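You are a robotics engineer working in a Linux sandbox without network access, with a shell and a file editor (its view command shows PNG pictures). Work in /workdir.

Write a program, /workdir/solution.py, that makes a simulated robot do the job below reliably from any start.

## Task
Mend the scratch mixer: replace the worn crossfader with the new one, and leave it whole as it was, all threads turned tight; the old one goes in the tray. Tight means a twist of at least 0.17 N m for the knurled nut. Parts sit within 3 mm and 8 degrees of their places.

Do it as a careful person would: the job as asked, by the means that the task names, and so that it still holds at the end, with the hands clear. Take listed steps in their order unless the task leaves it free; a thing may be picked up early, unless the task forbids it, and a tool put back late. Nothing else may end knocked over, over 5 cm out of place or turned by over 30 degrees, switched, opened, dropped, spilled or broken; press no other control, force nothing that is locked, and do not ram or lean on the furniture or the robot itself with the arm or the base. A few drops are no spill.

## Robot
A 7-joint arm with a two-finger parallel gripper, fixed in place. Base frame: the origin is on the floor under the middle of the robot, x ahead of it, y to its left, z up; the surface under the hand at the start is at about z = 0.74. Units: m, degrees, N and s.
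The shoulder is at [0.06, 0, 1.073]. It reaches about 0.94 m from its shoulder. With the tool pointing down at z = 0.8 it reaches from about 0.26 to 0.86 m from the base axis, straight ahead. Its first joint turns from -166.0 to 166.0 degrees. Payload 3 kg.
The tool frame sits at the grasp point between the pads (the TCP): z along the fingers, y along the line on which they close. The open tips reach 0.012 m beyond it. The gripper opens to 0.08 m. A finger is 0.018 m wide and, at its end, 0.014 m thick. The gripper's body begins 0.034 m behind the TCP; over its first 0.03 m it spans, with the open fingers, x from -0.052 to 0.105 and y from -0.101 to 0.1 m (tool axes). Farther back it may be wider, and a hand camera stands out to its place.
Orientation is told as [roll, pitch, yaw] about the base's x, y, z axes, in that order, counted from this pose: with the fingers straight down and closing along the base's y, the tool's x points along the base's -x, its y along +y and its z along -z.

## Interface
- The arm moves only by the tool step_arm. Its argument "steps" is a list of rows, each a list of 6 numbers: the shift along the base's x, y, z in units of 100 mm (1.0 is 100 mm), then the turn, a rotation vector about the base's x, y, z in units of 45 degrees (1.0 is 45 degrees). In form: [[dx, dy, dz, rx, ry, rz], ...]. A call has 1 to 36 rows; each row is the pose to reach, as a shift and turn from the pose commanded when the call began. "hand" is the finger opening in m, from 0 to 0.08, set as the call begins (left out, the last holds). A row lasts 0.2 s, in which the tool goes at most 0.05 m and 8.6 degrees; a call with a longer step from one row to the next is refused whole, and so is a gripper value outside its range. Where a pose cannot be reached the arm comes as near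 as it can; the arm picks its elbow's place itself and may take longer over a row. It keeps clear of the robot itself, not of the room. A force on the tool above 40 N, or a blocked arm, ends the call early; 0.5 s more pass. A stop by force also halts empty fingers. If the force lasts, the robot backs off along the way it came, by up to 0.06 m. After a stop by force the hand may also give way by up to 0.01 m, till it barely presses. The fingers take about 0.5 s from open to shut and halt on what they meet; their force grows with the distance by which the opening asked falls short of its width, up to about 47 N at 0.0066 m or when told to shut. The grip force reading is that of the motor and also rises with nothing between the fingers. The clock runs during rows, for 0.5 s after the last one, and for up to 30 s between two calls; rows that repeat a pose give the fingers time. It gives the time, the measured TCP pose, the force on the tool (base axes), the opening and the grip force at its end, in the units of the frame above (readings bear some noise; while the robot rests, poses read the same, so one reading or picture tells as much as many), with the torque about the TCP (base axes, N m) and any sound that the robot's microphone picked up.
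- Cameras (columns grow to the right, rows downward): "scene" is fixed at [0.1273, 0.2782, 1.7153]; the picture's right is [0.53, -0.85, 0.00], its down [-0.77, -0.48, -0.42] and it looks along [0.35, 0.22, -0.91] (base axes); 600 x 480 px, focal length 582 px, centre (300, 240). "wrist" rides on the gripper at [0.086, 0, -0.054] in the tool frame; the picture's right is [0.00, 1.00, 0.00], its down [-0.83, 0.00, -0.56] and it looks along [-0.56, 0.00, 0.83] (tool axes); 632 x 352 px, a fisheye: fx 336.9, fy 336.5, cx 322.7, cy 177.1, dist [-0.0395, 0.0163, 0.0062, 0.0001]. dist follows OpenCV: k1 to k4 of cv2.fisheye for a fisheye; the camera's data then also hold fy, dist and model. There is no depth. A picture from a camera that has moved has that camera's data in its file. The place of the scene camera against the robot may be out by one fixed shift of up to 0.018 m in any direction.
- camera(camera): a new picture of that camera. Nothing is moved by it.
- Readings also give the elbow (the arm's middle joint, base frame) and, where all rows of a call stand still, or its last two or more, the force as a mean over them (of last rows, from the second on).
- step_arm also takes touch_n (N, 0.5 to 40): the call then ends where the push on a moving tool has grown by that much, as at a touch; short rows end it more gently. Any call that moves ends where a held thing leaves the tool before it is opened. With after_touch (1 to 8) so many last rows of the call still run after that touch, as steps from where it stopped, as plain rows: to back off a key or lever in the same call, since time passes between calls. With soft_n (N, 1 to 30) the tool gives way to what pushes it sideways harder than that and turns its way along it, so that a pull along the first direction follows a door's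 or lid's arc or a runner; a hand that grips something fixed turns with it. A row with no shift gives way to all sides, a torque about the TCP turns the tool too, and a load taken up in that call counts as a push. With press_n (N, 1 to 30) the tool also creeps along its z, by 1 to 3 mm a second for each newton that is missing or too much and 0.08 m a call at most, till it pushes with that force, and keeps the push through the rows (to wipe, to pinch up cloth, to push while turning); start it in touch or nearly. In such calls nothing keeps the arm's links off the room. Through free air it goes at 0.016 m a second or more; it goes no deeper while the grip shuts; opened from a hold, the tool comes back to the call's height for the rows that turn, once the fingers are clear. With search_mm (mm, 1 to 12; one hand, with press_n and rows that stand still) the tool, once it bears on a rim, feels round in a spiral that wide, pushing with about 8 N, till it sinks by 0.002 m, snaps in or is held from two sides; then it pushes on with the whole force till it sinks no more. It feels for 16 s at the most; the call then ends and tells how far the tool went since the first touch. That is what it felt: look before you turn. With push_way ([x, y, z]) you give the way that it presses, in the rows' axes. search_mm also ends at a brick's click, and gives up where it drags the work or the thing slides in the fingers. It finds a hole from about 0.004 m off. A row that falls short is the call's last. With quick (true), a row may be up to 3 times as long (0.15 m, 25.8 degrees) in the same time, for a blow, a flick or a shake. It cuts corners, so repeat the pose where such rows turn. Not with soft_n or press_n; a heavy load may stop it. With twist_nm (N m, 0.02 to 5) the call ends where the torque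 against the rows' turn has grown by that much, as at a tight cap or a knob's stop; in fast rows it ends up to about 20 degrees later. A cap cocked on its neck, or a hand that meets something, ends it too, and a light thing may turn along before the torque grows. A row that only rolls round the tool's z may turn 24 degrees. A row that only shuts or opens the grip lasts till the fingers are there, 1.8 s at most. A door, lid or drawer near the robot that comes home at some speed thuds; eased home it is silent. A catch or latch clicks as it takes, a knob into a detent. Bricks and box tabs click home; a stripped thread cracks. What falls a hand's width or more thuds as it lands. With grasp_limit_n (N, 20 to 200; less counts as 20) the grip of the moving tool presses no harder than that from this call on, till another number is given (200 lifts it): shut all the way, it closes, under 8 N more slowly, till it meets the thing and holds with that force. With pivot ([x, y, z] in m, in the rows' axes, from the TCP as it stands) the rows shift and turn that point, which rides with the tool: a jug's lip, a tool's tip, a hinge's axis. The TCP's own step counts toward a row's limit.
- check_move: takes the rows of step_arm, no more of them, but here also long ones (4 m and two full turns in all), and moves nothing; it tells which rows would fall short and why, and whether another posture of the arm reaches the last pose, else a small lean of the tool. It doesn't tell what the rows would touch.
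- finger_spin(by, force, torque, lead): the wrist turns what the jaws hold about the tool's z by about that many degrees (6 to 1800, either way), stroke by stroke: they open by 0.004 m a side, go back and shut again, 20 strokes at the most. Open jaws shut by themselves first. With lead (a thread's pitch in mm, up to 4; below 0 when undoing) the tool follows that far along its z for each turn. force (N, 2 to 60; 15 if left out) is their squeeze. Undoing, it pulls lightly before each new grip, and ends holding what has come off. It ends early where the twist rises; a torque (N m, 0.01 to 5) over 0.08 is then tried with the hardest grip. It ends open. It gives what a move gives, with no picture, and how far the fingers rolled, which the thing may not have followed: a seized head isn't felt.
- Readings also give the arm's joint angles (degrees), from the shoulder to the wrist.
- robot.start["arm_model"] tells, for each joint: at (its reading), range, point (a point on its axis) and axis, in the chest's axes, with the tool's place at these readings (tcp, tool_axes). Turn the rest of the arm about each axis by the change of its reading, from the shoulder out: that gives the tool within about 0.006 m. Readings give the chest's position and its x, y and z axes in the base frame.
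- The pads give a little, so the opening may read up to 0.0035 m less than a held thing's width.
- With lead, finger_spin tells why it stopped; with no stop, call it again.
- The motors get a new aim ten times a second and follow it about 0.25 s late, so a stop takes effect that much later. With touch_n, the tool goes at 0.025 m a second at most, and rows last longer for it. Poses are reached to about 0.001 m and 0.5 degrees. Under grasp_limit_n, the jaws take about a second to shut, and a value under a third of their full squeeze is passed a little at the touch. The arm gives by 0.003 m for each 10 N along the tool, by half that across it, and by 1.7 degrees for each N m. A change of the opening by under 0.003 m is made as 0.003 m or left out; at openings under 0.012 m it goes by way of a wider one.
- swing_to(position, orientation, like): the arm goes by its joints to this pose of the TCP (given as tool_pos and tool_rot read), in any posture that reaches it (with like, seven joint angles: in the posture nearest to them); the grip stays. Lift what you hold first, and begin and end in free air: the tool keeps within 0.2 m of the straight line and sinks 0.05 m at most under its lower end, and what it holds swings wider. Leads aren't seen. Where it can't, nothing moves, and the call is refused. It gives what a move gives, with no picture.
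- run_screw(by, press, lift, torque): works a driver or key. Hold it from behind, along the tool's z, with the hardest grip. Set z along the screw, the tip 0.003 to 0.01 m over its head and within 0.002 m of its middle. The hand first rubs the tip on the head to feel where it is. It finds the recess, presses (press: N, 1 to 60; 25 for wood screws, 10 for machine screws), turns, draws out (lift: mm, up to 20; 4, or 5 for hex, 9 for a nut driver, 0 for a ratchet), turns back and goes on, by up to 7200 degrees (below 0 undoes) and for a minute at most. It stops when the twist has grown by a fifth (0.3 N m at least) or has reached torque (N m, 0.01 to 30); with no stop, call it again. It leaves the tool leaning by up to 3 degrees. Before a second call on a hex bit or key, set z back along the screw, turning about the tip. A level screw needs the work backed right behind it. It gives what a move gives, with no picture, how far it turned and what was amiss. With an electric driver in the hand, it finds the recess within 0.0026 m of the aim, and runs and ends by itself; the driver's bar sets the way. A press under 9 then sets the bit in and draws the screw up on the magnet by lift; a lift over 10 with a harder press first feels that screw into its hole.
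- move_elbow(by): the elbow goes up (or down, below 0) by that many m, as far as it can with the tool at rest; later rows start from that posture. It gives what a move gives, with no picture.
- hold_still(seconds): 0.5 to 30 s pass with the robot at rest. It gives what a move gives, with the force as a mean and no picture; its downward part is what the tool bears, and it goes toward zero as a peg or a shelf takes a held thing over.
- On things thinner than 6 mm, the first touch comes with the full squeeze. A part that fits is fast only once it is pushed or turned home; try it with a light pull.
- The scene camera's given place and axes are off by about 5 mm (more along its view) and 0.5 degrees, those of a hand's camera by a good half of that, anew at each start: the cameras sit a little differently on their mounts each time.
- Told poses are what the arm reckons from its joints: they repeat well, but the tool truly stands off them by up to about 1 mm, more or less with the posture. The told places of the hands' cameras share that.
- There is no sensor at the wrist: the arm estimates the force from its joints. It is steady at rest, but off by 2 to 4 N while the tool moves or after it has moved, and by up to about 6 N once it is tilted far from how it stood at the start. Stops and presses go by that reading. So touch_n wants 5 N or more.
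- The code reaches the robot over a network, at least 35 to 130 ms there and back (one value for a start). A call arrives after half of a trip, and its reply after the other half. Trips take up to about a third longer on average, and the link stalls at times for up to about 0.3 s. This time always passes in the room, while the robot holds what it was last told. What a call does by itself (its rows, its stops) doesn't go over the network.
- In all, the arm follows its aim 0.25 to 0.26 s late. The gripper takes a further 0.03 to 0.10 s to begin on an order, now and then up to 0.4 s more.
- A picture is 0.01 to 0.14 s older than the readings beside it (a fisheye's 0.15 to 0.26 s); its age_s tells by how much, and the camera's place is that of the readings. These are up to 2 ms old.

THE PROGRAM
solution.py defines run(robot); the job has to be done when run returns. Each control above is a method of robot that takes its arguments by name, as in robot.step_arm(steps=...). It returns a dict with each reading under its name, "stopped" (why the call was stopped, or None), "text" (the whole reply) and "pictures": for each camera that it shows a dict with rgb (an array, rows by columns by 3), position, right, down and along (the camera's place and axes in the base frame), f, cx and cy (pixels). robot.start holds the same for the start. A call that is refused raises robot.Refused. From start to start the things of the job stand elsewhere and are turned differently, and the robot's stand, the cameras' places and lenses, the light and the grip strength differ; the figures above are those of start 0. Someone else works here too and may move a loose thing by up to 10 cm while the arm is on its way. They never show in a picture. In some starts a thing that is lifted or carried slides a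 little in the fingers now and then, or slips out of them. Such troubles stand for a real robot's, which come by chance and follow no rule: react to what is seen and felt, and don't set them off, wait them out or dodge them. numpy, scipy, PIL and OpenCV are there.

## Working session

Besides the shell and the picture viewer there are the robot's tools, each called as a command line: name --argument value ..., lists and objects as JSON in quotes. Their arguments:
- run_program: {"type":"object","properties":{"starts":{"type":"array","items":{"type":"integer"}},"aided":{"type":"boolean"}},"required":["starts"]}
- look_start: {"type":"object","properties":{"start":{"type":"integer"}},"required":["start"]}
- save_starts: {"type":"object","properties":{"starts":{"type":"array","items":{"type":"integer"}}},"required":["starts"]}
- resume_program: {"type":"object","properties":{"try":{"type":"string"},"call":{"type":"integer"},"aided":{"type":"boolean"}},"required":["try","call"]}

Start 0 reads:
time_s: 0.0
tool_pos: [0.4009, 0.0887, 1.0975]
tool_rot: [0.0, 0.0, 0.1]
contact_force: [0.0, 0.0, 0.0]
moment: [0.0, 0.0, 0.0]
finger_gap: 0.0801
grip_force: 0.1
joint angles: [13.7, -36.5, 0.8, 149.1, 0.4, 67.4, 14.1]
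elbow: [-0.059, -0.0281, 1.376]
chest position: [0.0001, 0.0, 1.0731]
chest axes: [[1.0, 0.0, 0.0], [0.0, 1.0, 0.0], [0.0, 0.0, 1.0]]
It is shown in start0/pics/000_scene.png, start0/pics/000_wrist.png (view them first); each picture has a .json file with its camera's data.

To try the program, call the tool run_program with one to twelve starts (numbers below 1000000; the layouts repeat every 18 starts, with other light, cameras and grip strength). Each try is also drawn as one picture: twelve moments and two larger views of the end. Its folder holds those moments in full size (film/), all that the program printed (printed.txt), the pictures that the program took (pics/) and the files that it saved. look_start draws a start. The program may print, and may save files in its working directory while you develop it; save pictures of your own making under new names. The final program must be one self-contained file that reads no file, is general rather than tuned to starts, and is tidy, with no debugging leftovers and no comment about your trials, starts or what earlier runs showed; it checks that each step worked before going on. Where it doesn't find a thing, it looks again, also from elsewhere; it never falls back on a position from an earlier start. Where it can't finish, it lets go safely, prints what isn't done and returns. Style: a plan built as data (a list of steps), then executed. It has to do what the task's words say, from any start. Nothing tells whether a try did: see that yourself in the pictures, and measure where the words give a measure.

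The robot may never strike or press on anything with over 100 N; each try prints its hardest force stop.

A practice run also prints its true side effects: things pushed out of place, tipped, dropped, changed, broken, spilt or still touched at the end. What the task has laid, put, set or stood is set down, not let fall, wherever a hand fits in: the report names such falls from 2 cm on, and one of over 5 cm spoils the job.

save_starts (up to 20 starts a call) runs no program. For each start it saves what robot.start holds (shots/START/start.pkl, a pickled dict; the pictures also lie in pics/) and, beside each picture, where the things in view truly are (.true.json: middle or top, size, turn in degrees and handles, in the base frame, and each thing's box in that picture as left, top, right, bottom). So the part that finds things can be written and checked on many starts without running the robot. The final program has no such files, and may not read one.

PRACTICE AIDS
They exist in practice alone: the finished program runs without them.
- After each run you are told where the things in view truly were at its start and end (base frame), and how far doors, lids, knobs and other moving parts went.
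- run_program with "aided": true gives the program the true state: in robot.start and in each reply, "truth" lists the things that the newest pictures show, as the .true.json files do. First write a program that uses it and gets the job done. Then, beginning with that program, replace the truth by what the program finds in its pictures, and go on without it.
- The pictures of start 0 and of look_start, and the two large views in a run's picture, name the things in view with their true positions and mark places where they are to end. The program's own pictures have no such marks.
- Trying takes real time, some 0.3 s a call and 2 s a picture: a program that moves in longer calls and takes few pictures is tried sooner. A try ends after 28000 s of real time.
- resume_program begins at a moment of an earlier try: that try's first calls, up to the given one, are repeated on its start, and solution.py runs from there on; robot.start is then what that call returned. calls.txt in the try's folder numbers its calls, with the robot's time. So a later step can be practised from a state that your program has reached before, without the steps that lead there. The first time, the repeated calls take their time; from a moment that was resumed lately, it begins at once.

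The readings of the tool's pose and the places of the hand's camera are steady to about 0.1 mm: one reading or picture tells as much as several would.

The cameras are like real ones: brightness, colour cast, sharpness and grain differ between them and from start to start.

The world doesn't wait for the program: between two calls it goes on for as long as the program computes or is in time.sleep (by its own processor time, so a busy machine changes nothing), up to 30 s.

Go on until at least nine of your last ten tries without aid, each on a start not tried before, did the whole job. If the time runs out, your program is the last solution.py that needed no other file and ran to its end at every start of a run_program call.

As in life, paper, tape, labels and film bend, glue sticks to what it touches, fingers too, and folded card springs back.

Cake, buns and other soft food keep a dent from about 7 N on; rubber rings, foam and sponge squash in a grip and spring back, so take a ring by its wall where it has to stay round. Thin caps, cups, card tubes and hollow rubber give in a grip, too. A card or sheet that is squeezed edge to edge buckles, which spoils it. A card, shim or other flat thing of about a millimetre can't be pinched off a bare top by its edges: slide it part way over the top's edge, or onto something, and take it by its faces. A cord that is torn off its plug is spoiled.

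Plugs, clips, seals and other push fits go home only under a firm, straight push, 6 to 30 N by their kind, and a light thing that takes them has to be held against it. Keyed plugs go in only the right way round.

```bash
cd /workdir; ls -laR . | head -50; cat start0/pics/*.json; nproc; python3 -c "import cv2, scipy, numpy; print(cv2.__version__, scipy.__version__, numpy.__version__)"
```

```text
.:
total 16
drwxr-xr-x  4 agent agent 4096 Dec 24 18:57 .
drwxr-xr-x 22 root  root  4096 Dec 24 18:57 ..
drwxr-xr-x  2 agent agent 4096 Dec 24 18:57 pics
drwxr-xr-x  3 agent agent 4096 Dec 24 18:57 start0

./pics:
total 8
drwxr-xr-x 2 agent agent 4096 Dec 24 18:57 .
drwxr-xr-x 4 agent agent 4096 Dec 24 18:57 ..

./start0:
total 12
drwxr-xr-x 3 agent agent 4096 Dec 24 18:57 .
drwxr-xr-x 4 agent agent 4096 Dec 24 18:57 ..
drwxr-xr-x 2 agent agent 4096 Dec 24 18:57 pics

./start0/pics:
total 780
drwxr-xr-x 2 agent agent   4096 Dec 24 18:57 .
drwxr-xr-x 3 agent agent   4096 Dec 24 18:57 ..
-rw-r--r-- 1 agent agent    196 Jan  1  1970 000_scene.json
-rw-r--r-- 1 agent agent 472294 Jan  1  1970 000_scene.png
-rw-r--r-- 1 agent agent    272 Jan  1  1970 000_wrist.json
-rw-r--r-- 1 agent agent 304106 Jan  1  1970 000_wrist.png
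{"position": [0.1273, 0.2782, 1.7153], "right": [0.5268, -0.85, 0.0], "down": [-0.7727, -0.4789, -0.4166], "along": [0.3541, 0.2195, -0.9091], "f": 582.5, "cx": 300.0, "cy": 240.0, "age_s": 0.039}{"position": [0.3155, 0.0882, 1.1523], "right": [-0.0024, 1.0, -0.0007], "down": [0.8277, 0.0024, 0.5612], "along": [0.5612, 0.0007, -0.8277], "f": 336.9, "cx": 322.7, "cy": 177.1, "fy": 336.5, "dist": [-0.0395, 0.0163, 0.0062, 0.0001], "model": "fisheye", "age_s": 0.239}2
4.12.0 1.16.1 2.3.5
```

View /workdir/start0/pics/000_scene.png

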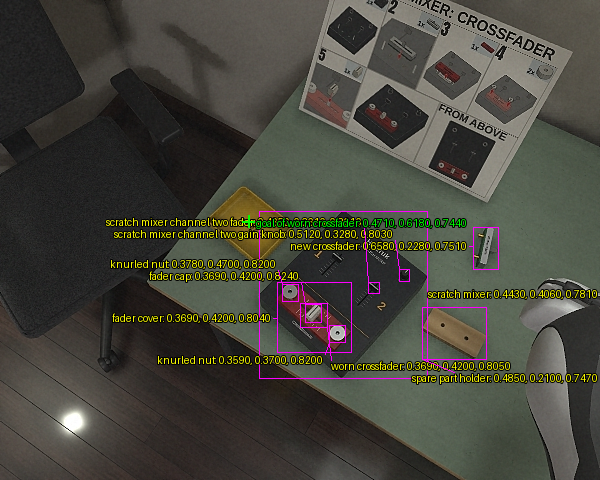

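View /workdir/start0/pics/000_wrist.png

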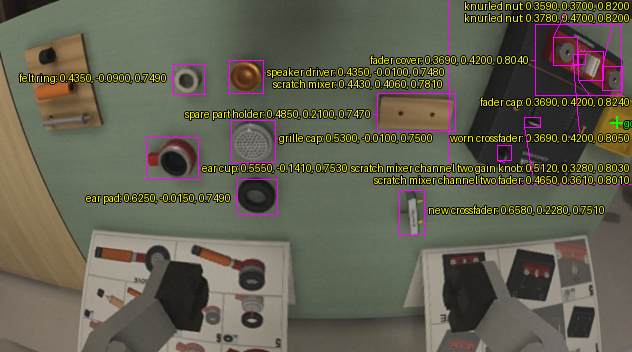

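save_starts --starts '[0,1,2,3,4,5,6,7,8,9,10,11,12,13,14,15,16,17]'

```text
shots/0: start.pkl, pics/000_scene.true.json, pics/000_wrist.true.json
shots/1: start.pkl, pics/000_scene.true.json, pics/000_wrist.true.json
shots/2: start.pkl, pics/000_scene.true.json, pics/000_wrist.true.json
shots/3: start.pkl, pics/000_scene.true.json, pics/000_wrist.true.json
shots/4: start.pkl, pics/000_scene.true.json, pics/000_wrist.true.json
shots/5: start.pkl, pics/000_scene.true.json, pics/000_wrist.true.json
shots/6: start.pkl, pics/000_scene.true.json, pics/000_wrist.true.json
shots/7: start.pkl, pics/000_scene.true.json, pics/000_wrist.true.json
shots/8: start.pkl, pics/000_scene.true.json, pics/000_wrist.true.json
shots/9: start.pkl, pics/000_scene.true.json, pics/000_wrist.true.json
shots/10: start.pkl, pics/000_scene.true.json, pics/000_wrist.true.json
shots/11: start.pkl, pics/000_scene.true.json, pics/000_wrist.true.json
shots/12: start.pkl, pics/000_scene.true.json, pics/000_wrist.true.json
shots/13: start.pkl, pics/000_scene.true.json, pics/000_wrist.true.json
shots/14: start.pkl, pics/000_scene.true.json, pics/000_wrist.true.json
shots/15: start.pkl, pics/000_scene.true.json, pics/000_wrist.true.json
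shots/16: start.pkl, pics/000_scene.true.json, pics/000_wrist.true.json
shots/17: start.pkl, pics/000_scene.true.json, pics/000_wrist.true.json
```

```bash
cd /workdir; ls -R shots/0; cat shots/0/pics/000_scene.true.json; echo; cat shots/0/pics/000_wrist.true.json; echo; python3 -c "
import pickle
d=pickle.load(open('shots/0/start.pkl','rb'))
for k,v in d.items():
    if k=='pictures':
        for c,p in v.items(): print(c,{a:(b if a!='rgb' else b.shape) for a,b in p.items()})
    else: print(k,v)
"
```

```text
shots/0:
pics
start.pkl

shots/0/pics:
000_scene.json
000_scene.png
000_scene.true.json
000_wrist.json
000_wrist.png
000_wrist.true.json
{"time_s": 0.0, "things": [{"name": "scratch mixer", "centre": [0.443, 0.406, 0.781], "size": [0.19, 0.22, 0.083], "yaw": -101.0, "tilt": 0, "foot_top_z": [0.74, 0.823], "box": [259, 211, 427, 378]}, {"name": "fader cover", "centre": [0.369, 0.42, 0.804], "size": [0.126, 0.04, 0.018], "yaw": -101.0, "tilt": 0, "foot_top_z": [0.795, 0.813], "box": [277, 282, 351, 352]}, {"name": "fader cap", "centre": [0.369, 0.42, 0.824], "size": [0.015, 0.024, 0.017], "yaw": -101.0, "tilt": 0, "foot_top_z": [0.815, 0.832], "box": [305, 304, 321, 322]}, {"name": "new crossfader", "centre": [0.658, 0.228, 0.751], "size": [0.074, 0.022, 0.04], "yaw": 13.0, "tilt": 90, "foot_top_z": [0.74, 0.762], "box": [473, 227, 498, 269]}, {"name": "knurled nut", "centre": [0.378, 0.47, 0.82], "size": [0.024, 0.024, 0.015], "yaw": -101.0, "tilt": 0, "foot_top_z": [0.813, 0.828], "box": [282, 284, 298, 301]}, {"name": "knurled nut", "centre": [0.359, 0.37, 0.82], "size": [0.024, 0.024, 0.015], "yaw": -101.0, "tilt": 0, "foot_top_z": [0.813, 0.828], "box": [329, 325, 345, 342]}, {"name": "worn crossfader", "centre": [0.369, 0.42, 0.805], "size": [0.074, 0.022, 0.04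], "yaw": -101.0, "tilt": 0, "foot_top_z": [0.785, 0.825], "box": [300, 303, 327, 327]}, {"name": "scrap tray", "top": [0.471, 0.618, 0.744], "size": [0.124, 0.094], "yaw": -100.0}, {"name": "speaker driver", "centre": [0.435, -0.01, 0.748], "size": [0.041, 0.041, 0.017], "yaw": -90.0, "tilt": 0, "foot_top_z": [0.74, 0.757]}, {"name": "grille cap", "centre": [0.53, -0.01, 0.75], "size": [0.059, 0.059, 0.021], "yaw": -90.0, "tilt": 0, "foot_top_z": [0.74, 0.761]}, {"name": "spare part holder", "centre": [0.485, 0.21, 0.747], "size": [0.1, 0.045, 0.014], "yaw": -90.0, "tilt": 0, "foot_top_z": [0.74, 0.754], "box": [422, 307, 486, 359]}, {"name": "felt ring", "centre": [0.435, -0.09, 0.749], "size": [0.033, 0.033, 0.018], "yaw": -90.0, "tilt": 0, "foot_top_z": [0.74, 0.758]}, {"name": "scratch mixer channel two gain knob", "centre": [0.512, 0.328, 0.803], "handles": [[0.512, 0.328, 0.805]], "moves": "turns", "axis": [0.0, 0.0, -1.0], "pivot": [0.512, 0.328, 0.795], "now": 0.0, "shut_open": [-140.0, 140.0], "box": [399, 269, 409, 281]}, {"name": "scratch mixer channel two fader", "centre": [0.465, 0.361, 0.801], "handles": [[0.465, 0.361, 0.803]], "moves": "slides", "axis": [0.98, -0.19, 0.0], "now": 0.036, "shut_open": [0.0, 0.045], "box": [368, 282, 379, 293]}, {"name": "ear pad", "centre": [0.625, -0.015, 0.749], "size": [0.058, 0.058, 0.018], "yaw": -90.0, "tilt": 0, "foot_top_z": [0.74, 0.757]}, {"name": "ear cup", "centre": [0.555, -0.141, 0.753], "size": [0.079, 0.058, 0.027], "yaw": -90.0, "tilt": 0, "foot_top_z": [0.74, 0.767]}]}
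{"time_s": 0.0, "things": [{"name": "scratch mixer", "centre": [0.443, 0.406, 0.781], "size": [0.19, 0.22, 0.083], "yaw": -101.0, "tilt": 0, "foot_top_z": [0.74, 0.823], "box": [449, -9, 633, 184]}, {"name": "fader cover", "centre": [0.369, 0.42, 0.804], "size": [0.126, 0.04, 0.018], "yaw": -101.0, "tilt": 0, "foot_top_z": [0.795, 0.813], "box": [535, 24, 621, 95]}, {"name": "fader cap", "centre": [0.369, 0.42, 0.824], "size": [0.015, 0.024, 0.017], "yaw": -101.0, "tilt": 0, "foot_top_z": [0.815, 0.832], "box": [578, 51, 603, 80]}, {"name": "new crossfader", "centre": [0.658, 0.228, 0.751], "size": [0.074, 0.022, 0.04], "yaw": 13.0, "tilt": 90, "foot_top_z": [0.74, 0.762], "box": [399, 190, 424, 235]}, {"name": "knurled nut", "centre": [0.378, 0.47, 0.82], "size": [0.024, 0.024, 0.015], "yaw": -101.0, "tilt": 0, "foot_top_z": [0.813, 0.828], "box": [602, 66, 622, 90]}, {"name": "knurled nut", "centre": [0.359, 0.37, 0.82], "size": [0.024, 0.024, 0.015], "yaw": -101.0, "tilt": 0, "foot_top_z": [0.813, 0.828], "box": [553, 37, 577, 65]}, {"name": "worn crossfader", "centre": [0.369, 0.42, 0.805], "size": [0.074, 0.022, 0.04], "yaw": -101.0, "tilt": 0, "foot_top_z": [0.785, 0.825], "box": [573, 54, 585, 64]}, {"name": "scrap tray", "top": [0.471, 0.618, 0.744], "size": [0.124, 0.094], "yaw": -100.0}, {"name": "speaker driver", "centre": [0.435, -0.01, 0.748], "size": [0.041, 0.041, 0.017], "yaw": -90.0, "tilt": 0, "foot_top_z": [0.74, 0.757], "box": [229, 60, 263, 93]}, {"name": "grille cap", "centre": [0.53, -0.01, 0.75], "size": [0.059, 0.059, 0.021], "yaw": -90.0, "tilt": 0, "foot_top_z": [0.74, 0.761], "box": [231, 120, 275, 162]}, {"name": "spare part holder", "centre": [0.485, 0.21, 0.747], "size": [0.1, 0.045, 0.014], "yaw": -90.0, "tilt": 0, "foot_top_z": [0.74, 0.754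], "box": [377, 93, 455, 131]}, {"name": "felt ring", "centre": [0.435, -0.09, 0.749], "size": [0.033, 0.033, 0.018], "yaw": -90.0, "tilt": 0, "foot_top_z": [0.74, 0.758], "box": [173, 64, 204, 94]}, {"name": "scratch mixer channel two gain knob", "centre": [0.512, 0.328, 0.803], "handles": [[0.512, 0.328, 0.805]], "moves": "turns", "axis": [0.0, 0.0, -1.0], "pivot": [0.512, 0.328, 0.795], "now": 0.0, "shut_open": [-140.0, 140.0], "box": [497, 145, 511, 160]}, {"name": "scratch mixer channel two fader", "centre": [0.465, 0.361, 0.801], "handles": [[0.465, 0.361, 0.803]], "moves": "slides", "axis": [0.98, -0.19, 0.0], "now": 0.036, "shut_open": [0.0, 0.045], "box": [524, 117, 540, 127]}, {"name": "ear pad", "centre": [0.625, -0.015, 0.749], "size": [0.058, 0.058, 0.018], "yaw": -90.0, "tilt": 0, "foot_top_z": [0.74, 0.757], "box": [237, 179, 277, 214]}, {"name": "ear cup", "centre": [0.555, -0.141, 0.753], "size": [0.079, 0.058, 0.027], "yaw": -90.0, "tilt": 0, "foot_top_z": [0.74, 0.767], "box": [147, 137, 198, 179]}]}
stopped None
text time_s: 0.0
tool_pos: [0.4009, 0.0887, 1.0975]
tool_rot: [0.0, 0.0, 0.1]
contact_force: [0.0, 0.0, 0.0]
moment: [0.0, 0.0, 0.0]
finger_gap: 0.0801
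grip_force: 0.1
joint angles: [13.7, -36.5, 0.8, 149.1, 0.4, 67.4, 14.1]
elbow: [-0.059, -0.0281, 1.376]
chest position: [0.0001, 0.0, 1.0731]
chest axes: [[1.0, 0.0, 0.0], [0.0, 1.0, 0.0], [0.0, 0.0, 1.0]]
time_s 0.0
tool_pos [0.4009, 0.0887, 1.0975]
tool_rot [0.0, 0.0, 0.1]
contact_force [0.0, 0.0, 0.0]
moment [0.0, 0.0, 0.0]
finger_gap 0.0801
grip_force 0.1
joint angles [13.7, -36.5, 0.8, 149.1, 0.4, 67.4, 14.1]
elbow [-0.059, -0.0281, 1.376]
chest position [0.0001, 0.0, 1.0731]
chest axes [[1.0, 0.0, 0.0], [0.0, 1.0, 0.0], [0.0, 0.0, 1.0]]
scene {'position': array([0.1273, 0.2782, 1.7153]), 'right': array([ 0.5268, -0.85  ,  0.    ]), 'down': array([-0.7727, -0.4789, -0.4166]), 'along': array([ 0.3541,  0.2195, -0.9091]), 'f': 582.5, 'cx': 300.0, 'cy': 240.0, 'age_s': 0.039, 'rgb': (480, 600, 3)}
wrist {'position': array([0.3155, 0.0882, 1.1523]), 'right': array([-2.4e-03,  1.0e+00, -7.0e-04]), 'down': array([0.8277, 0.0024, 0.5612]), 'along': array([ 5.612e-01,  7.000e-04, -8.277e-01]), 'f': 336.9, 'cx': 322.7, 'cy': 177.1, 'fy': 336.5, 'dist': array([-0.0395,  0.0163,  0.0062,  0.0001]), 'model': 'fisheye', 'age_s': 0.239, 'rgb': (352, 632, 3)}
arm_model {'at': [13.74, -36.55, 0.75, 149.14, 0.44, 67.42, 14.1], 'range': [[-164.0, 164.0], [-99.0, 99.0], [-164.0, 164.0], [6.0, 174.0], [-164.0, 164.0], [-33.0, 179.0], [-209.0, 119.0]], 'point': [[0.06, 0.0, 0.0], [0.06, 0.0, 0.0], [-0.1228, -0.0447, 0.2539], [-0.0587, -0.0279, 0.303], [0.3157, 0.0672, 0.2316], [0.3157, 0.0672, 0.2316], [0.401, 0.0887, 0.1246]], 'axis': [[0.0, 0.0, 1.0], [-0.2375, 0.9714, 0.0], [-0.5785, -0.1414, 0.8034], [-0.2477, 0.9688, -0.0078], [0.8952, 0.2258, -0.3842], [-0.2448, 0.9696, -0.0007], [-0.0002, -0.0008, -1.0]], 'slides': [False, False, False, False, False, False, False], 'tcp': [0.4009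, 0.0886, 0.0246], 'tool_axes': [[-1.0, -0.0013, 0.0002], [-0.0013, 1.0, -0.0008], [-0.0002, -0.0008, -1.0]]}
```

```bash
cd /workdir; python3 -c "
import json,pickle
for s in range(18):
    d=pickle.load(open(f'shots/{s}/start.pkl','rb'))
    print('start',s,d['tool_pos'],d['tool_rot'],d['chest position'],d['pictures']['scene']['position'],d['pictures']['scene']['along'],d['pictures']['scene']['f'])
    seen=set()
    for c in ['scene','wrist']:
      for t in json.load(open(f'shots/{s}/pics/000_{c}.true.json'))['things']:
        k=(t['name'],str(t.get('centre',t.get('top'))))
        if k in seen: continue
        seen.add(k)
        if any(w in t['name'] for w in ['fader','nut','tray','holder','mixer']):
          print('   ',t['name'],t.get('centre',t.get('top')),t.get('size'),t.get('yaw'),t.get('tilt'),t.get('now'))
" | head -150
python3 -c "
import cv2,numpy as np
ims=[cv2.imread(f'/workdir/shots/{s}/pics/000_scene.png') for s in range(18)]
for k in range(3):
    cv2.imwrite(f'/workdir/pics/m{k}.png',np.vstack([np.hstack(ims[6*k:6*k+3]),np.hstack(ims[6*k+3:6*k+6])]))
"
```

```text
start 0 [0.4009, 0.0887, 1.0975] [0.0, 0.0, 0.1] [0.0001, 0.0, 1.0731] [0.1273 0.2782 1.7153] [ 0.3541  0.2195 -0.9091] 582.5
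    scratch mixer [0.443, 0.406, 0.781] [0.19, 0.22, 0.083] -101.0 0 None
    fader cover [0.369, 0.42, 0.804] [0.126, 0.04, 0.018] -101.0 0 None
    fader cap [0.369, 0.42, 0.824] [0.015, 0.024, 0.017] -101.0 0 None
    new crossfader [0.658, 0.228, 0.751] [0.074, 0.022, 0.04] 13.0 90 None
    knurled nut [0.378, 0.47, 0.82] [0.024, 0.024, 0.015] -101.0 0 None
    knurled nut [0.359, 0.37, 0.82] [0.024, 0.024, 0.015] -101.0 0 None
    worn crossfader [0.369, 0.42, 0.805] [0.074, 0.022, 0.04] -101.0 0 None
    scrap tray [0.471, 0.618, 0.744] [0.124, 0.094] -100.0 None None
    spare part holder [0.485, 0.21, 0.747] [0.1, 0.045, 0.014] -90.0 0 None
    scratch mixer channel two gain knob [0.512, 0.328, 0.803] None None None 0.0
    scratch mixer channel two fader [0.465, 0.361, 0.801] None None None 0.036
start 1 [0.3634, 0.4257, 1.0868] [0.0, 0.0, 0.0] [0.0001, 0.0001, 1.0729] [0.4014 0.6346 1.6864] [ 0.1701 -0.087  -0.9816] 474.6
    scratch mixer [0.652, 0.472, 0.781] [0.19, 0.22, 0.083] -85.0 0 None
    fader cover [0.576, 0.466, 0.804] [0.126, 0.04, 0.018] -85.0 0 None
    fader cap [0.576, 0.466, 0.824] [0.015, 0.024, 0.017] -85.0 0 None
    new crossfader [0.725, 0.285, 0.751] [0.074, 0.022, 0.04] -24.0 90 None
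    knurled nut [0.572, 0.517, 0.82] [0.024, 0.024, 0.015] -85.0 0 None
    knurled nut [0.581, 0.415, 0.82] [0.024, 0.024, 0.015] -85.0 0 None
    worn crossfader [0.576, 0.466, 0.805] [0.074, 0.022, 0.04] -85.0 0 None
    scrap tray [0.52, 0.67, 0.744] [0.124, 0.094] -83.0 None None
    scratch mixer channel two fader [0.685, 0.435, 0.801] None None None 0.036
    scratch mixer channel one fader [0.678, 0.515, 0.801] None None None 0.036
    spare part holder [0.585, 0.26, 0.747] [0.1, 0.045, 0.014] -90.0 0 None
    tray [0.52, 0.67, 0.752] [0.13, 0.1, 0.025] -83.0 0 None
start 2 [0.174, 0.4899, 1.0394] [0.0, 0.0, 0.0] [-0.0002, 0.0001, 1.073] [0.4179 0.6488 1.7646] [ 0.2026 -0.1715 -0.9641] 550.5
    scratch mixer [0.687, 0.442, 0.781] [0.19, 0.22, 0.083] -96.0 0 None
    fader cover [0.612, 0.451, 0.804] [0.126, 0.04, 0.018] -96.0 0 None
    fader cap [0.612, 0.451, 0.824] [0.015, 0.024, 0.017] -96.0 0 None
    new crossfader [0.465, 0.373, 0.751] [0.074, 0.022, 0.04] 172.0 90 None
    knurled nut [0.617, 0.501, 0.82] [0.024, 0.024, 0.015] -96.0 0 None
    knurled nut [0.606, 0.4, 0.82] [0.024, 0.024, 0.015] -96.0 0 None
    worn crossfader [0.612, 0.451, 0.805] [0.074, 0.022, 0.04] -96.0 0 None
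    scrap tray [0.578, 0.636, 0.744] [0.124, 0.094] -96.0 None None
start 3 [0.1763, 0.4006, 1.0208] [0.0, 0.0, 0.0] [-0.0, -0.0001, 1.0728] [0.3281 0.2523 1.7525] [ 0.277   0.2444 -0.9293] 596.9
    scratch mixer [0.68, 0.472, 0.781] [0.19, 0.22, 0.083] -88.0 0 None
    fader cover [0.604, 0.47, 0.804] [0.126, 0.04, 0.018] -88.0 0 None
    fader cap [0.604, 0.47, 0.824] [0.015, 0.024, 0.017] -88.0 0 None
    new crossfader [0.472, 0.348, 0.751] [0.074, 0.022, 0.04] -81.0 90 None
    knurled nut [0.602, 0.52, 0.82] [0.024, 0.024, 0.015] -88.0 0 None
    knurled nut [0.605, 0.419, 0.82] [0.024, 0.024, 0.015] -88.0 0 None
    worn crossfader [0.604, 0.47, 0.805] [0.074, 0.022, 0.04] -88.0 0 None
    scrap tray [0.542, 0.658, 0.744] [0.124, 0.094] -88.0 None None
start 4 [0.434, 0.1191, 1.0083] [0.0, 0.0, 0.0] [-0.0, 0.0, 1.0731] [0.4026 0.4647 1.7288] [ 0.1521 -0.1234 -0.9806] 579.1
    scratch mixer [0.534, 0.285, 0.781] [0.19, 0.22, 0.083] -87.0 0 None
    fader cover [0.458, 0.281, 0.804] [0.126, 0.04, 0.018] -87.0 0 None
    fader cap [0.458, 0.281, 0.824] [0.015, 0.024, 0.017] -87.0 0 None
    new crossfader [0.489, 0.091, 0.751] [0.074, 0.022, 0.04] 64.0 90 None
    knurled nut [0.455, 0.332, 0.82] [0.024, 0.024, 0.015] -87.0 0 None
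    knurled nut [0.461, 0.23, 0.82] [0.024, 0.024, 0.015] -87.0 0 None
    worn crossfader [0.458, 0.281, 0.805] [0.074, 0.022, 0.04] -87.0 0 None
    scrap tray [0.641, 0.503, 0.744] [0.124, 0.094] -62.0 None None
    scratch mixer channel two fader [0.565, 0.247, 0.801] None None None 0.036
    scratch mixer channel two gain knob [0.619, 0.226, 0.803] None None None 0.0
    spare part holder [0.585, 0.11, 0.747] [0.1, 0.045, 0.014] -90.0 0 None
    scratch mixer channel one fader [0.561, 0.327, 0.801] None None None 0.036
    scratch mixer channel one gain knob [0.612, 0.354, 0.803] None None None 0.0
start 5 [0.4054, 0.1688, 1.0372] [-0.1, 0.0, 0.0] [0.0001, -0.0001, 1.073] [0.4001 0.0669 1.7429] [ 0.2145  0.2166 -0.9524] 600.5
    scratch mixer [0.583, 0.288, 0.781] [0.19, 0.22, 0.083] -89.0 0 None
    fader cover [0.507, 0.286, 0.804] [0.126, 0.04, 0.018] -89.0 0 None
    fader cap [0.507, 0.286, 0.824] [0.015, 0.024, 0.017] -89.0 0 None
    new crossfader [0.486, 0.094, 0.751] [0.074, 0.022, 0.04] 109.0 90 None
    knurled nut [0.506, 0.337, 0.82] [0.024, 0.024, 0.015] -89.0 0 None
    knurled nut [0.508, 0.235, 0.82] [0.024, 0.024, 0.015] -89.0 0 None
    worn crossfader [0.507, 0.286, 0.805] [0.074, 0.022, 0.04] -89.0 0 None
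    scrap tray [0.59, 0.522, 0.744] [0.124, 0.094] -90.0 None None
    scratch mixer channel two fader [0.613, 0.249, 0.801] None None None 0.036
    spare part holder [0.585, 0.11, 0.747] [0.1, 0.045, 0.014] -90.0 0 None
    scratch mixer channel one fader [0.611, 0.329, 0.801] None None None 0.036
    scratch mixer channel two gain knob [0.666, 0.226, 0.803] None None None 0.0
    scratch mixer channel one gain knob [0.663, 0.354, 0.803] None None None 0.0
start 6 [0.3611, 0.3241, 1.0612] [0.0, 0.0, 0.0] [0.0, -0.0003, 1.0731] [0.3584 0.3841 1.6982] [ 0.1663  0.1205 -0.9787] 582.1
    scratch mixer [0.514, 0.431, 0.781] [0.19, 0.22, 0.083] -87.0 0 None
    fader cover [0.438, 0.427, 0.804] [0.126, 0.04, 0.018] -87.0 0 None
    fader cap [0.438, 0.427, 0.824] [0.015, 0.024, 0.017] -87.0 0 None
    new crossfader [0.623, 0.198, 0.751] [0.074, 0.022, 0.04] 41.0 90 None
    knurled nut [0.435, 0.478, 0.82] [0.024, 0.024, 0.015] -87.0 0 None
    knurled nut [0.44, 0.376, 0.82] [0.024, 0.024, 0.015] -87.0 0 None
    worn crossfader [0.438, 0.427, 0.805] [0.074, 0.022, 0.04] -87.0 0 None
    scrap tray [0.535, 0.631, 0.744] [0.124, 0.094] -82.0 None None
    scratch mixer channel two fader [0.545, 0.393, 0.801] None None None 0.036
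    scratch mixer channel one fader [0.541, 0.473, 0.801] None None None 0.036
    scratch mixer channel two gain knob [0.599, 0.371, 0.803] None None None 0.0
    spare part holder [0.535, 0.26, 0.747] [0.1, 0.045, 0.014] -90.0 0 None
    scratch mixer channel one gain knob [0.592, 0.499, 0.803] None None None 0.0
start 7 [0.4913, 0.1657, 1.018] [0.0, 0.0, 0.0] [-0.0001, 0.0001, 1.0729] [0.4724 0.2403 1.7105] [ 0.1584  0.1965 -0.9676] 602.7
    scratch mixer [0.657, 0.383, 0.781] [0.19, 0.22, 0.083] -85.0 0 None
    fader cover [0.581, 0.376, 0.804] [0.126, 0.04, 0.018] -85.0 0 None
    fader cap [0.581, 0.376, 0.824] [0.015, 0.024, 0.017] -85.0 0 None
    new crossfader [0.674, 0.088, 0.751] [0.074, 0.022, 0.04] -74.0 90 None
    knurled nut [0.576, 0.427, 0.82] [0.024, 0.024, 0.015] -85.0 0 None
    knurled nut [0.586, 0.325, 0.82] [0.024, 0.024, 0.015] -85.0 0 None
    worn crossfader [0.581, 0.376, 0.805] [0.074, 0.022, 0.04] -85.0 0 None
    scrap tray [0.628, 0.59, 0.744] [0.124, 0.094] -83.0 None None
    spare part holder [0.585, 0.21, 0.747] [0.1, 0.045, 0.014] -90.0 0 None
    scratch mixer channel two fader [0.69, 0.346, 0.801] None None None 0.036
    scratch mixer channel two gain knob [0.745, 0.327, 0.803] None None None 0.0
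    scratch mixer channel one fader [0.682, 0.426, 0.801] None None None 0.036
start 8 [0.3766, 0.2638, 1.0684] [-0.1, 0.1, 0.1] [0.0002, 0.0001, 1.0729] [0.3906 0.3269 1.6852] [ 0.2267  0.248  -0.9418] 559.3
    scratch mixer [0.672, 0.458, 0.781] [0.19, 0.22, 0.083] -95.0 0 None
    fader cover [0.596, 0.464, 0.804] [0.126, 0.04, 0.018] -95.0 0 None
    fader cap [0.596, 0.464, 0.824] [0.015, 0.024, 0.017] -95.0 0 None
    new crossfader [0.578, 0.275, 0.751] [0.074, 0.022, 0.04] 170.0 90 None
    knurled nut [0.6, 0.515, 0.82] [0.024, 0.024, 0.015] -95.0 0 None
    knurled nut [0.592, 0.413, 0.82] [0.024, 0.024, 0.015] -95.0 0 None
    worn crossfader [0.596, 0.464, 0.805] [0.074, 0.022, 0.04] -95.0 0 None
    scrap tray [0.555, 0.661, 0.744] [0.124, 0.094] -90.0 None None
    scratch mixer channel two fader [0.698, 0.416, 0.801] None None None 0.036
    spare part holder [0.685, 0.26, 0.747] [0.1, 0.045, 0.014] -90.0 0 None
start 9 [0.281, 0.4779, 1.1017] [0.0, 0.0, 0.0] [0.0001, 0.0001, 1.073] [0.4014 0.2327 1.7389] [ 0.2424  0.1255 -0.962 ] 605.8
    scratch mixer [0.623, 0.301, 0.781] [0.19, 0.22, 0.083] -110.0 0 None
    fader cover [0.551, 0.327, 0.804] [0.126, 0.04, 0.018] -110.0 0 None
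    fader cap [0.551, 0.327, 0.824] [0.015, 0.024, 0.017] -110.0 0 None
    new crossfader [0.737, 0.008, 0.751] [0.074, 0.022, 0.04] -70.0 90 None
    knurled nut [0.569, 0.375, 0.82] [0.024, 0.024, 0.015] -110.0 0 None
    knurled nut [0.534, 0.279, 0.82] [0.024, 0.024, 0.015] -110.0 0 None
    worn crossfader [0.551, 0.327, 0.805] [0.074, 0.022, 0.04] -110.0 0 None
    scrap tray [0.663, 0.53, 0.744] [0.124, 0.094] -97.0 None None
start 10 [0.5234, 0.0254, 1.0336] [0.0, -0.1, 0.0] [-0.0002, -0.0001, 1.073] [ 0.5079 -0.0343  1.6807] [ 0.3278 -0.0016 -0.9448] 659.4
    scratch mixer [0.73, -0.12, 0.781] [0.19, 0.22, 0.083] -134.0 0 None
    fader cover [0.674, -0.068, 0.804] [0.126, 0.04, 0.018] -134.0 0 None
    fader cap [0.674, -0.068, 0.824] [0.015, 0.024, 0.017] -134.0 0 None
    new crossfader [0.636, -0.324, 0.751] [0.074, 0.022, 0.04] 162.0 90 None
    knurled nut [0.71, -0.031, 0.82] [0.024, 0.024, 0.015] -134.0 0 None
    knurled nut [0.639, -0.105, 0.82] [0.024, 0.024, 0.015] -134.0 0 None
    worn crossfader [0.674, -0.068, 0.805] [0.074, 0.022, 0.04] -134.0 0 None
    scrap tray [0.82, 0.049, 0.744] [0.124, 0.094] -128.0 None None
    spare part holder [0.562, -0.194, 0.747] [0.1, 0.045, 0.014] -135.0 0 None
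    scratch mixer channel two fader [0.723, -0.17, 0.801] None None None 0.036
    scratch mixer channel one fader [0.778, -0.112, 0.801] None None None 0.036
    scratch mixer channel two gain knob [0.745, -0.223, 0.803] None None None 0.0
    tray [0.82, 0.049, 0.752] [0.13, 0.1, 0.025] -128.0 0 None
    scratch mixer channel one gain knob [0.833, -0.13, 0.803] None None None 0.0
start 11 [0.4021, 0.0826, 1.0926] [0.0, 0.0, -0.1] [0.0, 0.0001, 1.0731] [0.4338 0.3749 1.7362] [ 0.1199  0.02   -0.9926] 539.1
    scratch mixer [0.594, 0.395, 0.781] [0.19, 0.22, 0.083] -97.0 0 None
    fader cover [0.519, 0.405, 0.804] [0.126, 0.04, 0.018] -97.0 0 None
    fader cap [0.519, 0.405, 0.824] [0.015, 0.024, 0.017] -97.0 0 None
    new crossfader [0.724, 0.216, 0.751] [0.074, 0.022, 0.04] 178.0 90 None
    knurled nut [0.526, 0.456, 0.82] [0.024, 0.024, 0.015] -97.0 0 None
    knurled nut [0.512, 0.355, 0.82] [0.024, 0.024, 0.015] -97.0 0 None
    worn crossfader [0.519, 0.405, 0.805] [0.074, 0.022, 0.04] -97.0 0 None
    scrap tray [0.618, 0.605, 0.744] [0.124, 0.094] -99.0 None None
    spare part holder [0.635, 0.21, 0.747] [0.1, 0.045, 0.014] -90.0 0 None
start 12 [0.544, 0.0289, 1.0525] [0.0, 0.0, 0.0] [-0.0, -0.0002, 1.0731] [0.1557 0.5272 1.7188] [ 0.3281 -0.1364 -0.9347] 544.2
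    scratch mixer [0.474, 0.456, 0.781] [0.19, 0.22, 0.083] -76.0 0 None
    fader cover [0.4, 0.438, 0.804] [0.126, 0.04, 0.018] -76.0 0 None
    fader cap [0.4, 0.438, 0.824] [0.015, 0.024, 0.017] -76.0 0 None
    new crossfader [0.393, 0.242, 0.751] [0.074, 0.022, 0.04] -145.0 90 None
    knurled nut [0.388, 0.488, 0.82] [0.024, 0.024, 0.015] -76.0 0 None
    knurled nut [0.412, 0.388, 0.82] [0.024, 0.024, 0.015] -76.0 0 None
```

View /workdir/pics/m0.png

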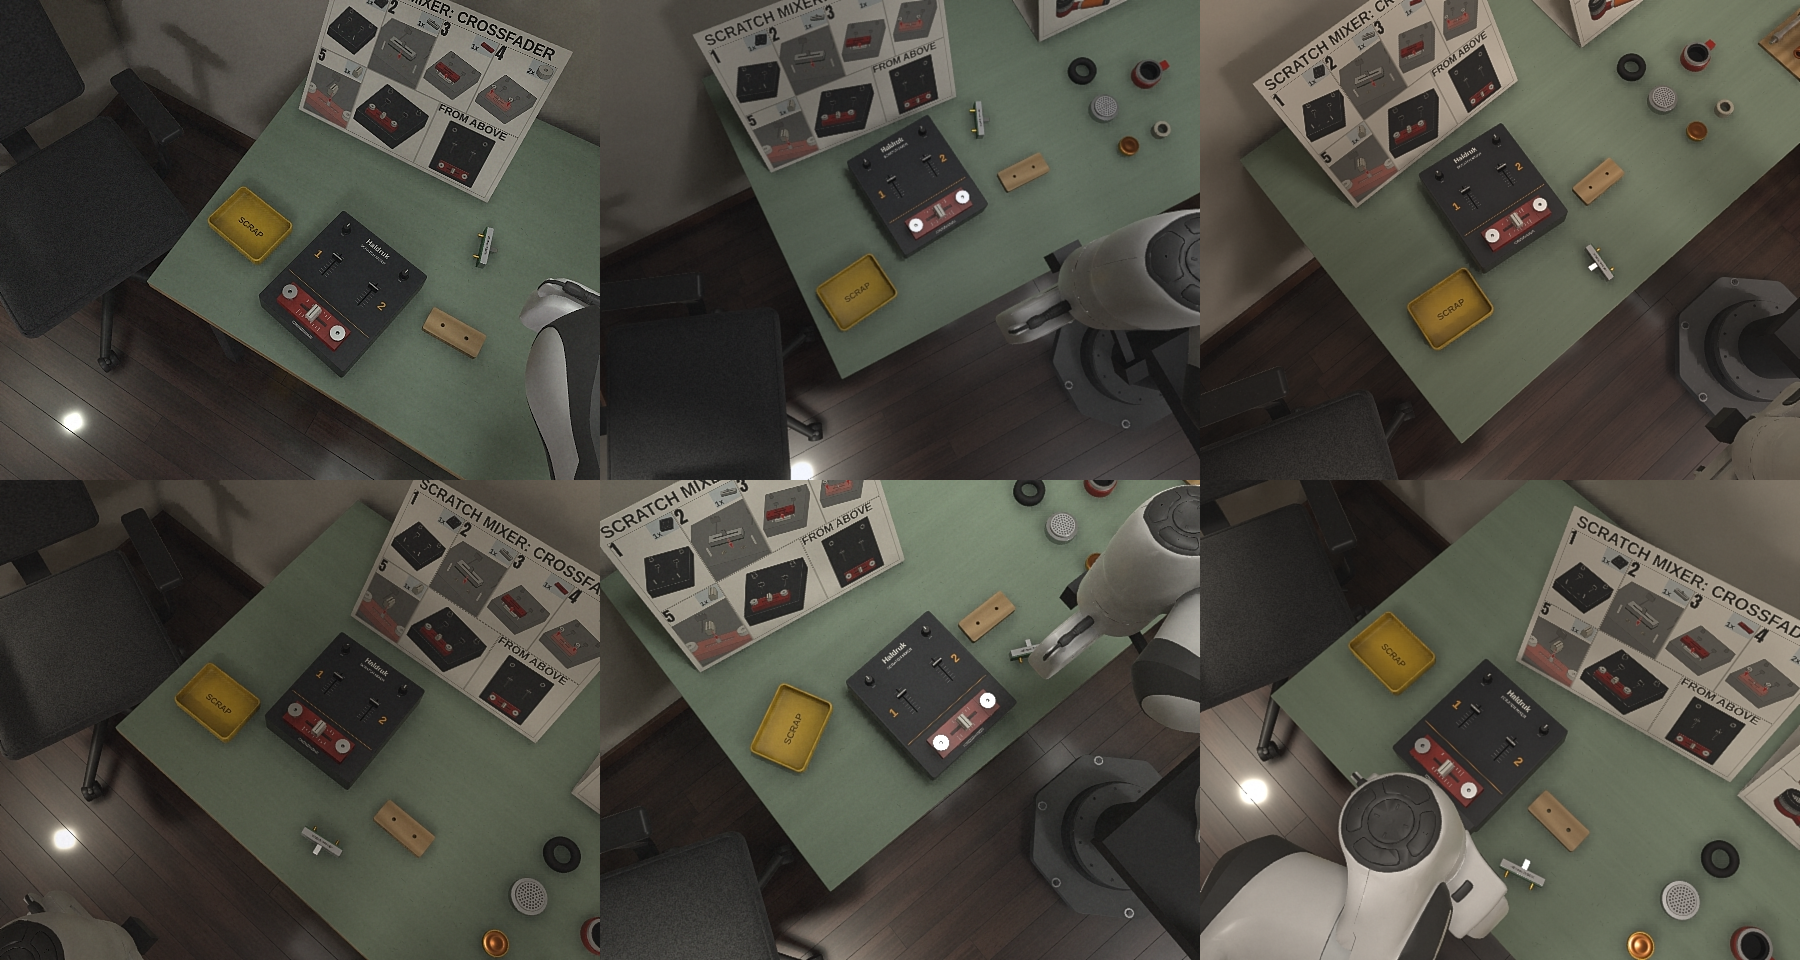

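View /workdir/pics/m1.png

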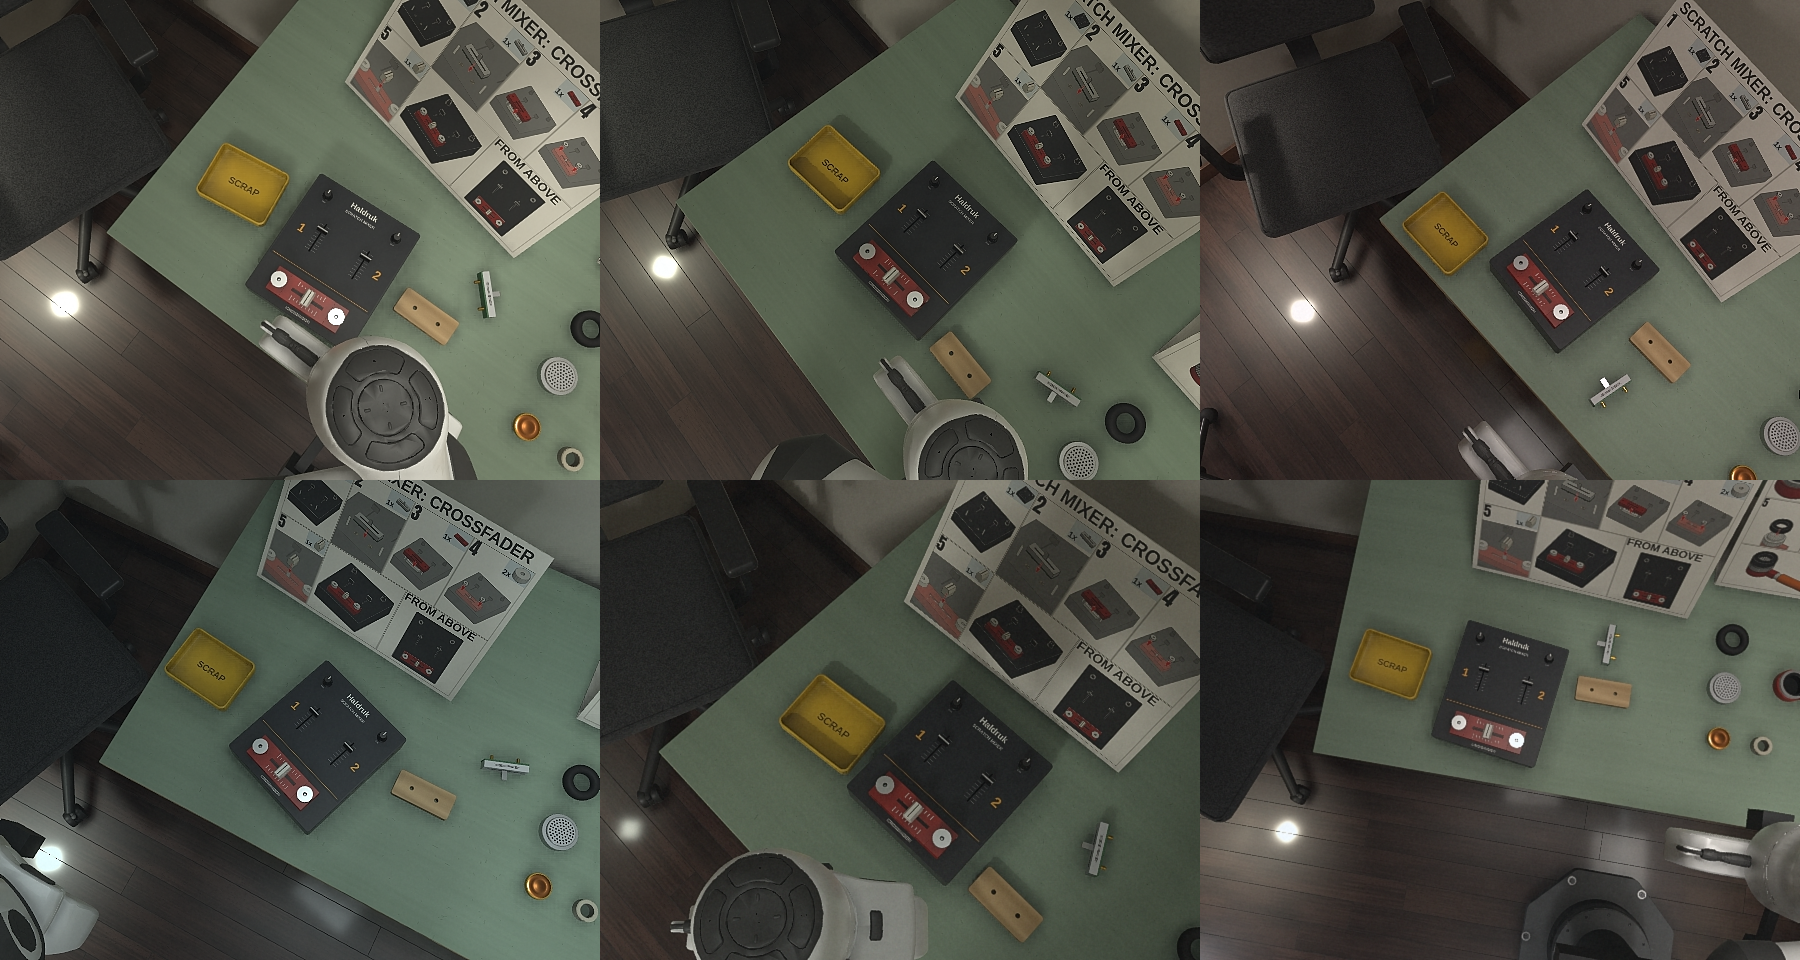

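View /workdir/pics/m2.png

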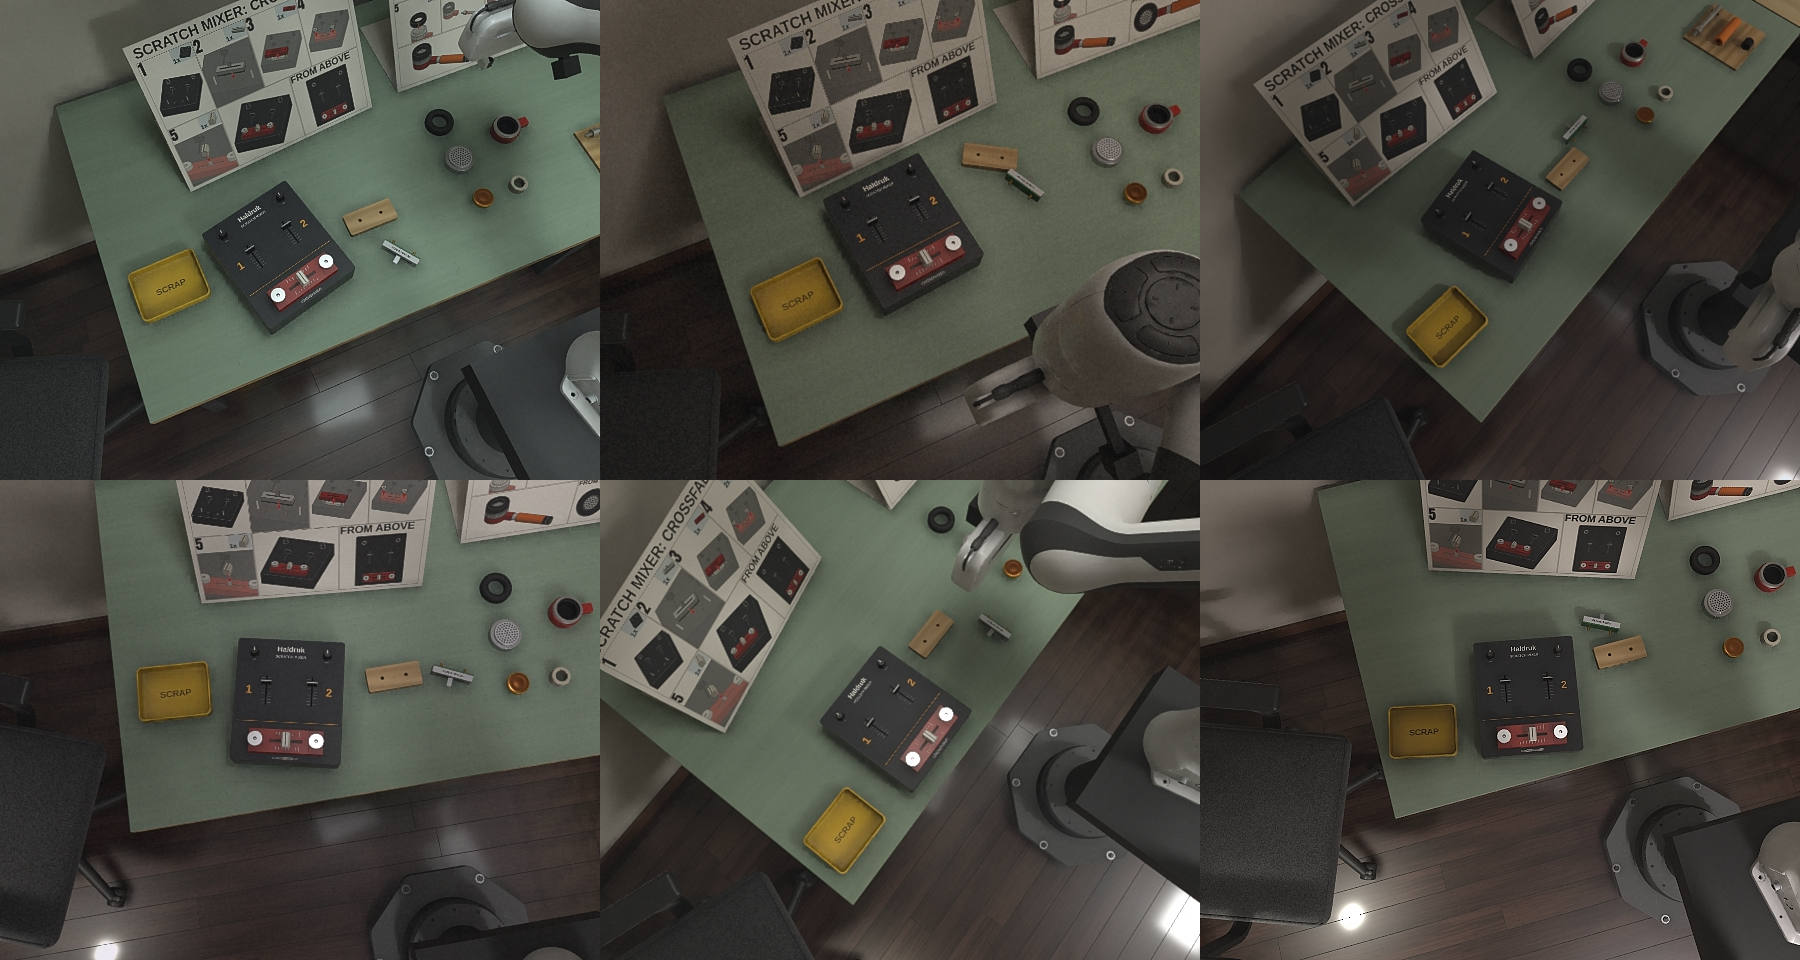

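```bash
cd /workdir; python3 -c "
import json,pickle,numpy as np
for s in range(18):
    d=pickle.load(open(f'shots/{s}/start.pkl','rb'))
    T={}
    for c in ['scene','wrist']:
      for t in json.load(open(f'shots/{s}/pics/000_{c}.true.json'))['things']:
        T[t['name']]=t
    o=f'{s:2d} '
    for n in ['fader cover','new crossfader','scrap tray','spare part holder']:
        if n in T:
            t=T[n];p=t.get('centre',t.get('top'));o+=f'| {n[:5]} {p[0]:.3f} {p[1]:6.3f} r={np.hypot(*p[:2]):.2f} {t[\"yaw\"]:5.0f} {t.get(\"tilt\",\"\")} '
    print(o)
"
```

```text
 0 | fader 0.369  0.420 r=0.56  -101 0 | new c 0.658  0.228 r=0.70    13 90 | scrap 0.471  0.618 r=0.78  -100  | spare 0.485  0.210 r=0.53   -90 0 
 1 | fader 0.576  0.466 r=0.74   -85 0 | new c 0.725  0.285 r=0.78   -24 90 | scrap 0.520  0.670 r=0.85   -83  | spare 0.585  0.260 r=0.64   -90 0 
 2 | fader 0.612  0.451 r=0.76   -96 0 | new c 0.465  0.373 r=0.60   172 90 | scrap 0.578  0.636 r=0.86   -96  
 3 | fader 0.604  0.470 r=0.77   -88 0 | new c 0.472  0.348 r=0.59   -81 90 | scrap 0.542  0.658 r=0.85   -88  
 4 | fader 0.458  0.281 r=0.54   -87 0 | new c 0.489  0.091 r=0.50    64 90 | scrap 0.641  0.503 r=0.81   -62  | spare 0.585  0.110 r=0.60   -90 0 
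 5 | fader 0.507  0.286 r=0.58   -89 0 | new c 0.486  0.094 r=0.50   109 90 | scrap 0.590  0.522 r=0.79   -90  | spare 0.585  0.110 r=0.60   -90 0 
 6 | fader 0.438  0.427 r=0.61   -87 0 | new c 0.623  0.198 r=0.65    41 90 | scrap 0.535  0.631 r=0.83   -82  | spare 0.535  0.260 r=0.59   -90 0 
 7 | fader 0.581  0.376 r=0.69   -85 0 | new c 0.674  0.088 r=0.68   -74 90 | scrap 0.628  0.590 r=0.86   -83  | spare 0.585  0.210 r=0.62   -90 0 
 8 | fader 0.596  0.464 r=0.76   -95 0 | new c 0.578  0.275 r=0.64   170 90 | scrap 0.555  0.661 r=0.86   -90  | spare 0.685  0.260 r=0.73   -90 0 
 9 | fader 0.551  0.327 r=0.64  -110 0 | new c 0.737  0.008 r=0.74   -70 90 | scrap 0.663  0.530 r=0.85   -97  
10 | fader 0.674 -0.068 r=0.68  -134 0 | new c 0.636 -0.324 r=0.71   162 90 | scrap 0.820  0.049 r=0.82  -128  | spare 0.562 -0.194 r=0.59  -135 0 
11 | fader 0.519  0.405 r=0.66   -97 0 | new c 0.724  0.216 r=0.76   178 90 | scrap 0.618  0.605 r=0.86   -99  | spare 0.635  0.210 r=0.67   -90 0 
12 | fader 0.400  0.438 r=0.59   -76 0 | new c 0.393  0.242 r=0.46  -145 90 | scrap 0.502  0.661 r=0.83   -88  | spare 0.485  0.260 r=0.55   -90 0 
13 | fader 0.600  0.350 r=0.69   -84 0 | new c 0.680  0.113 r=0.69    26 90 | scrap 0.640  0.564 r=0.85   -86  
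14 | fader 0.556  0.396 r=0.68   -82 0 | new c 0.635  0.124 r=0.65    91 90 | scrap 0.548  0.631 r=0.84   -94  
15 | fader 0.538  0.374 r=0.66  -102 0 | new c 0.619  0.056 r=0.62  -115 90 | scrap 0.671  0.560 r=0.87   -93  
16 | fader 0.455  0.298 r=0.54   -89 0 | new c 0.490  0.023 r=0.49   180 90 | scrap 0.480  0.522 r=0.71   -90  | spare 0.585  0.110 r=0.60   -90 0 
17 | fader 0.416  0.429 r=0.60  -101 0 | new c 0.602  0.229 r=0.64    63 90 | scrap 0.483  0.625 r=0.79  -102  
```

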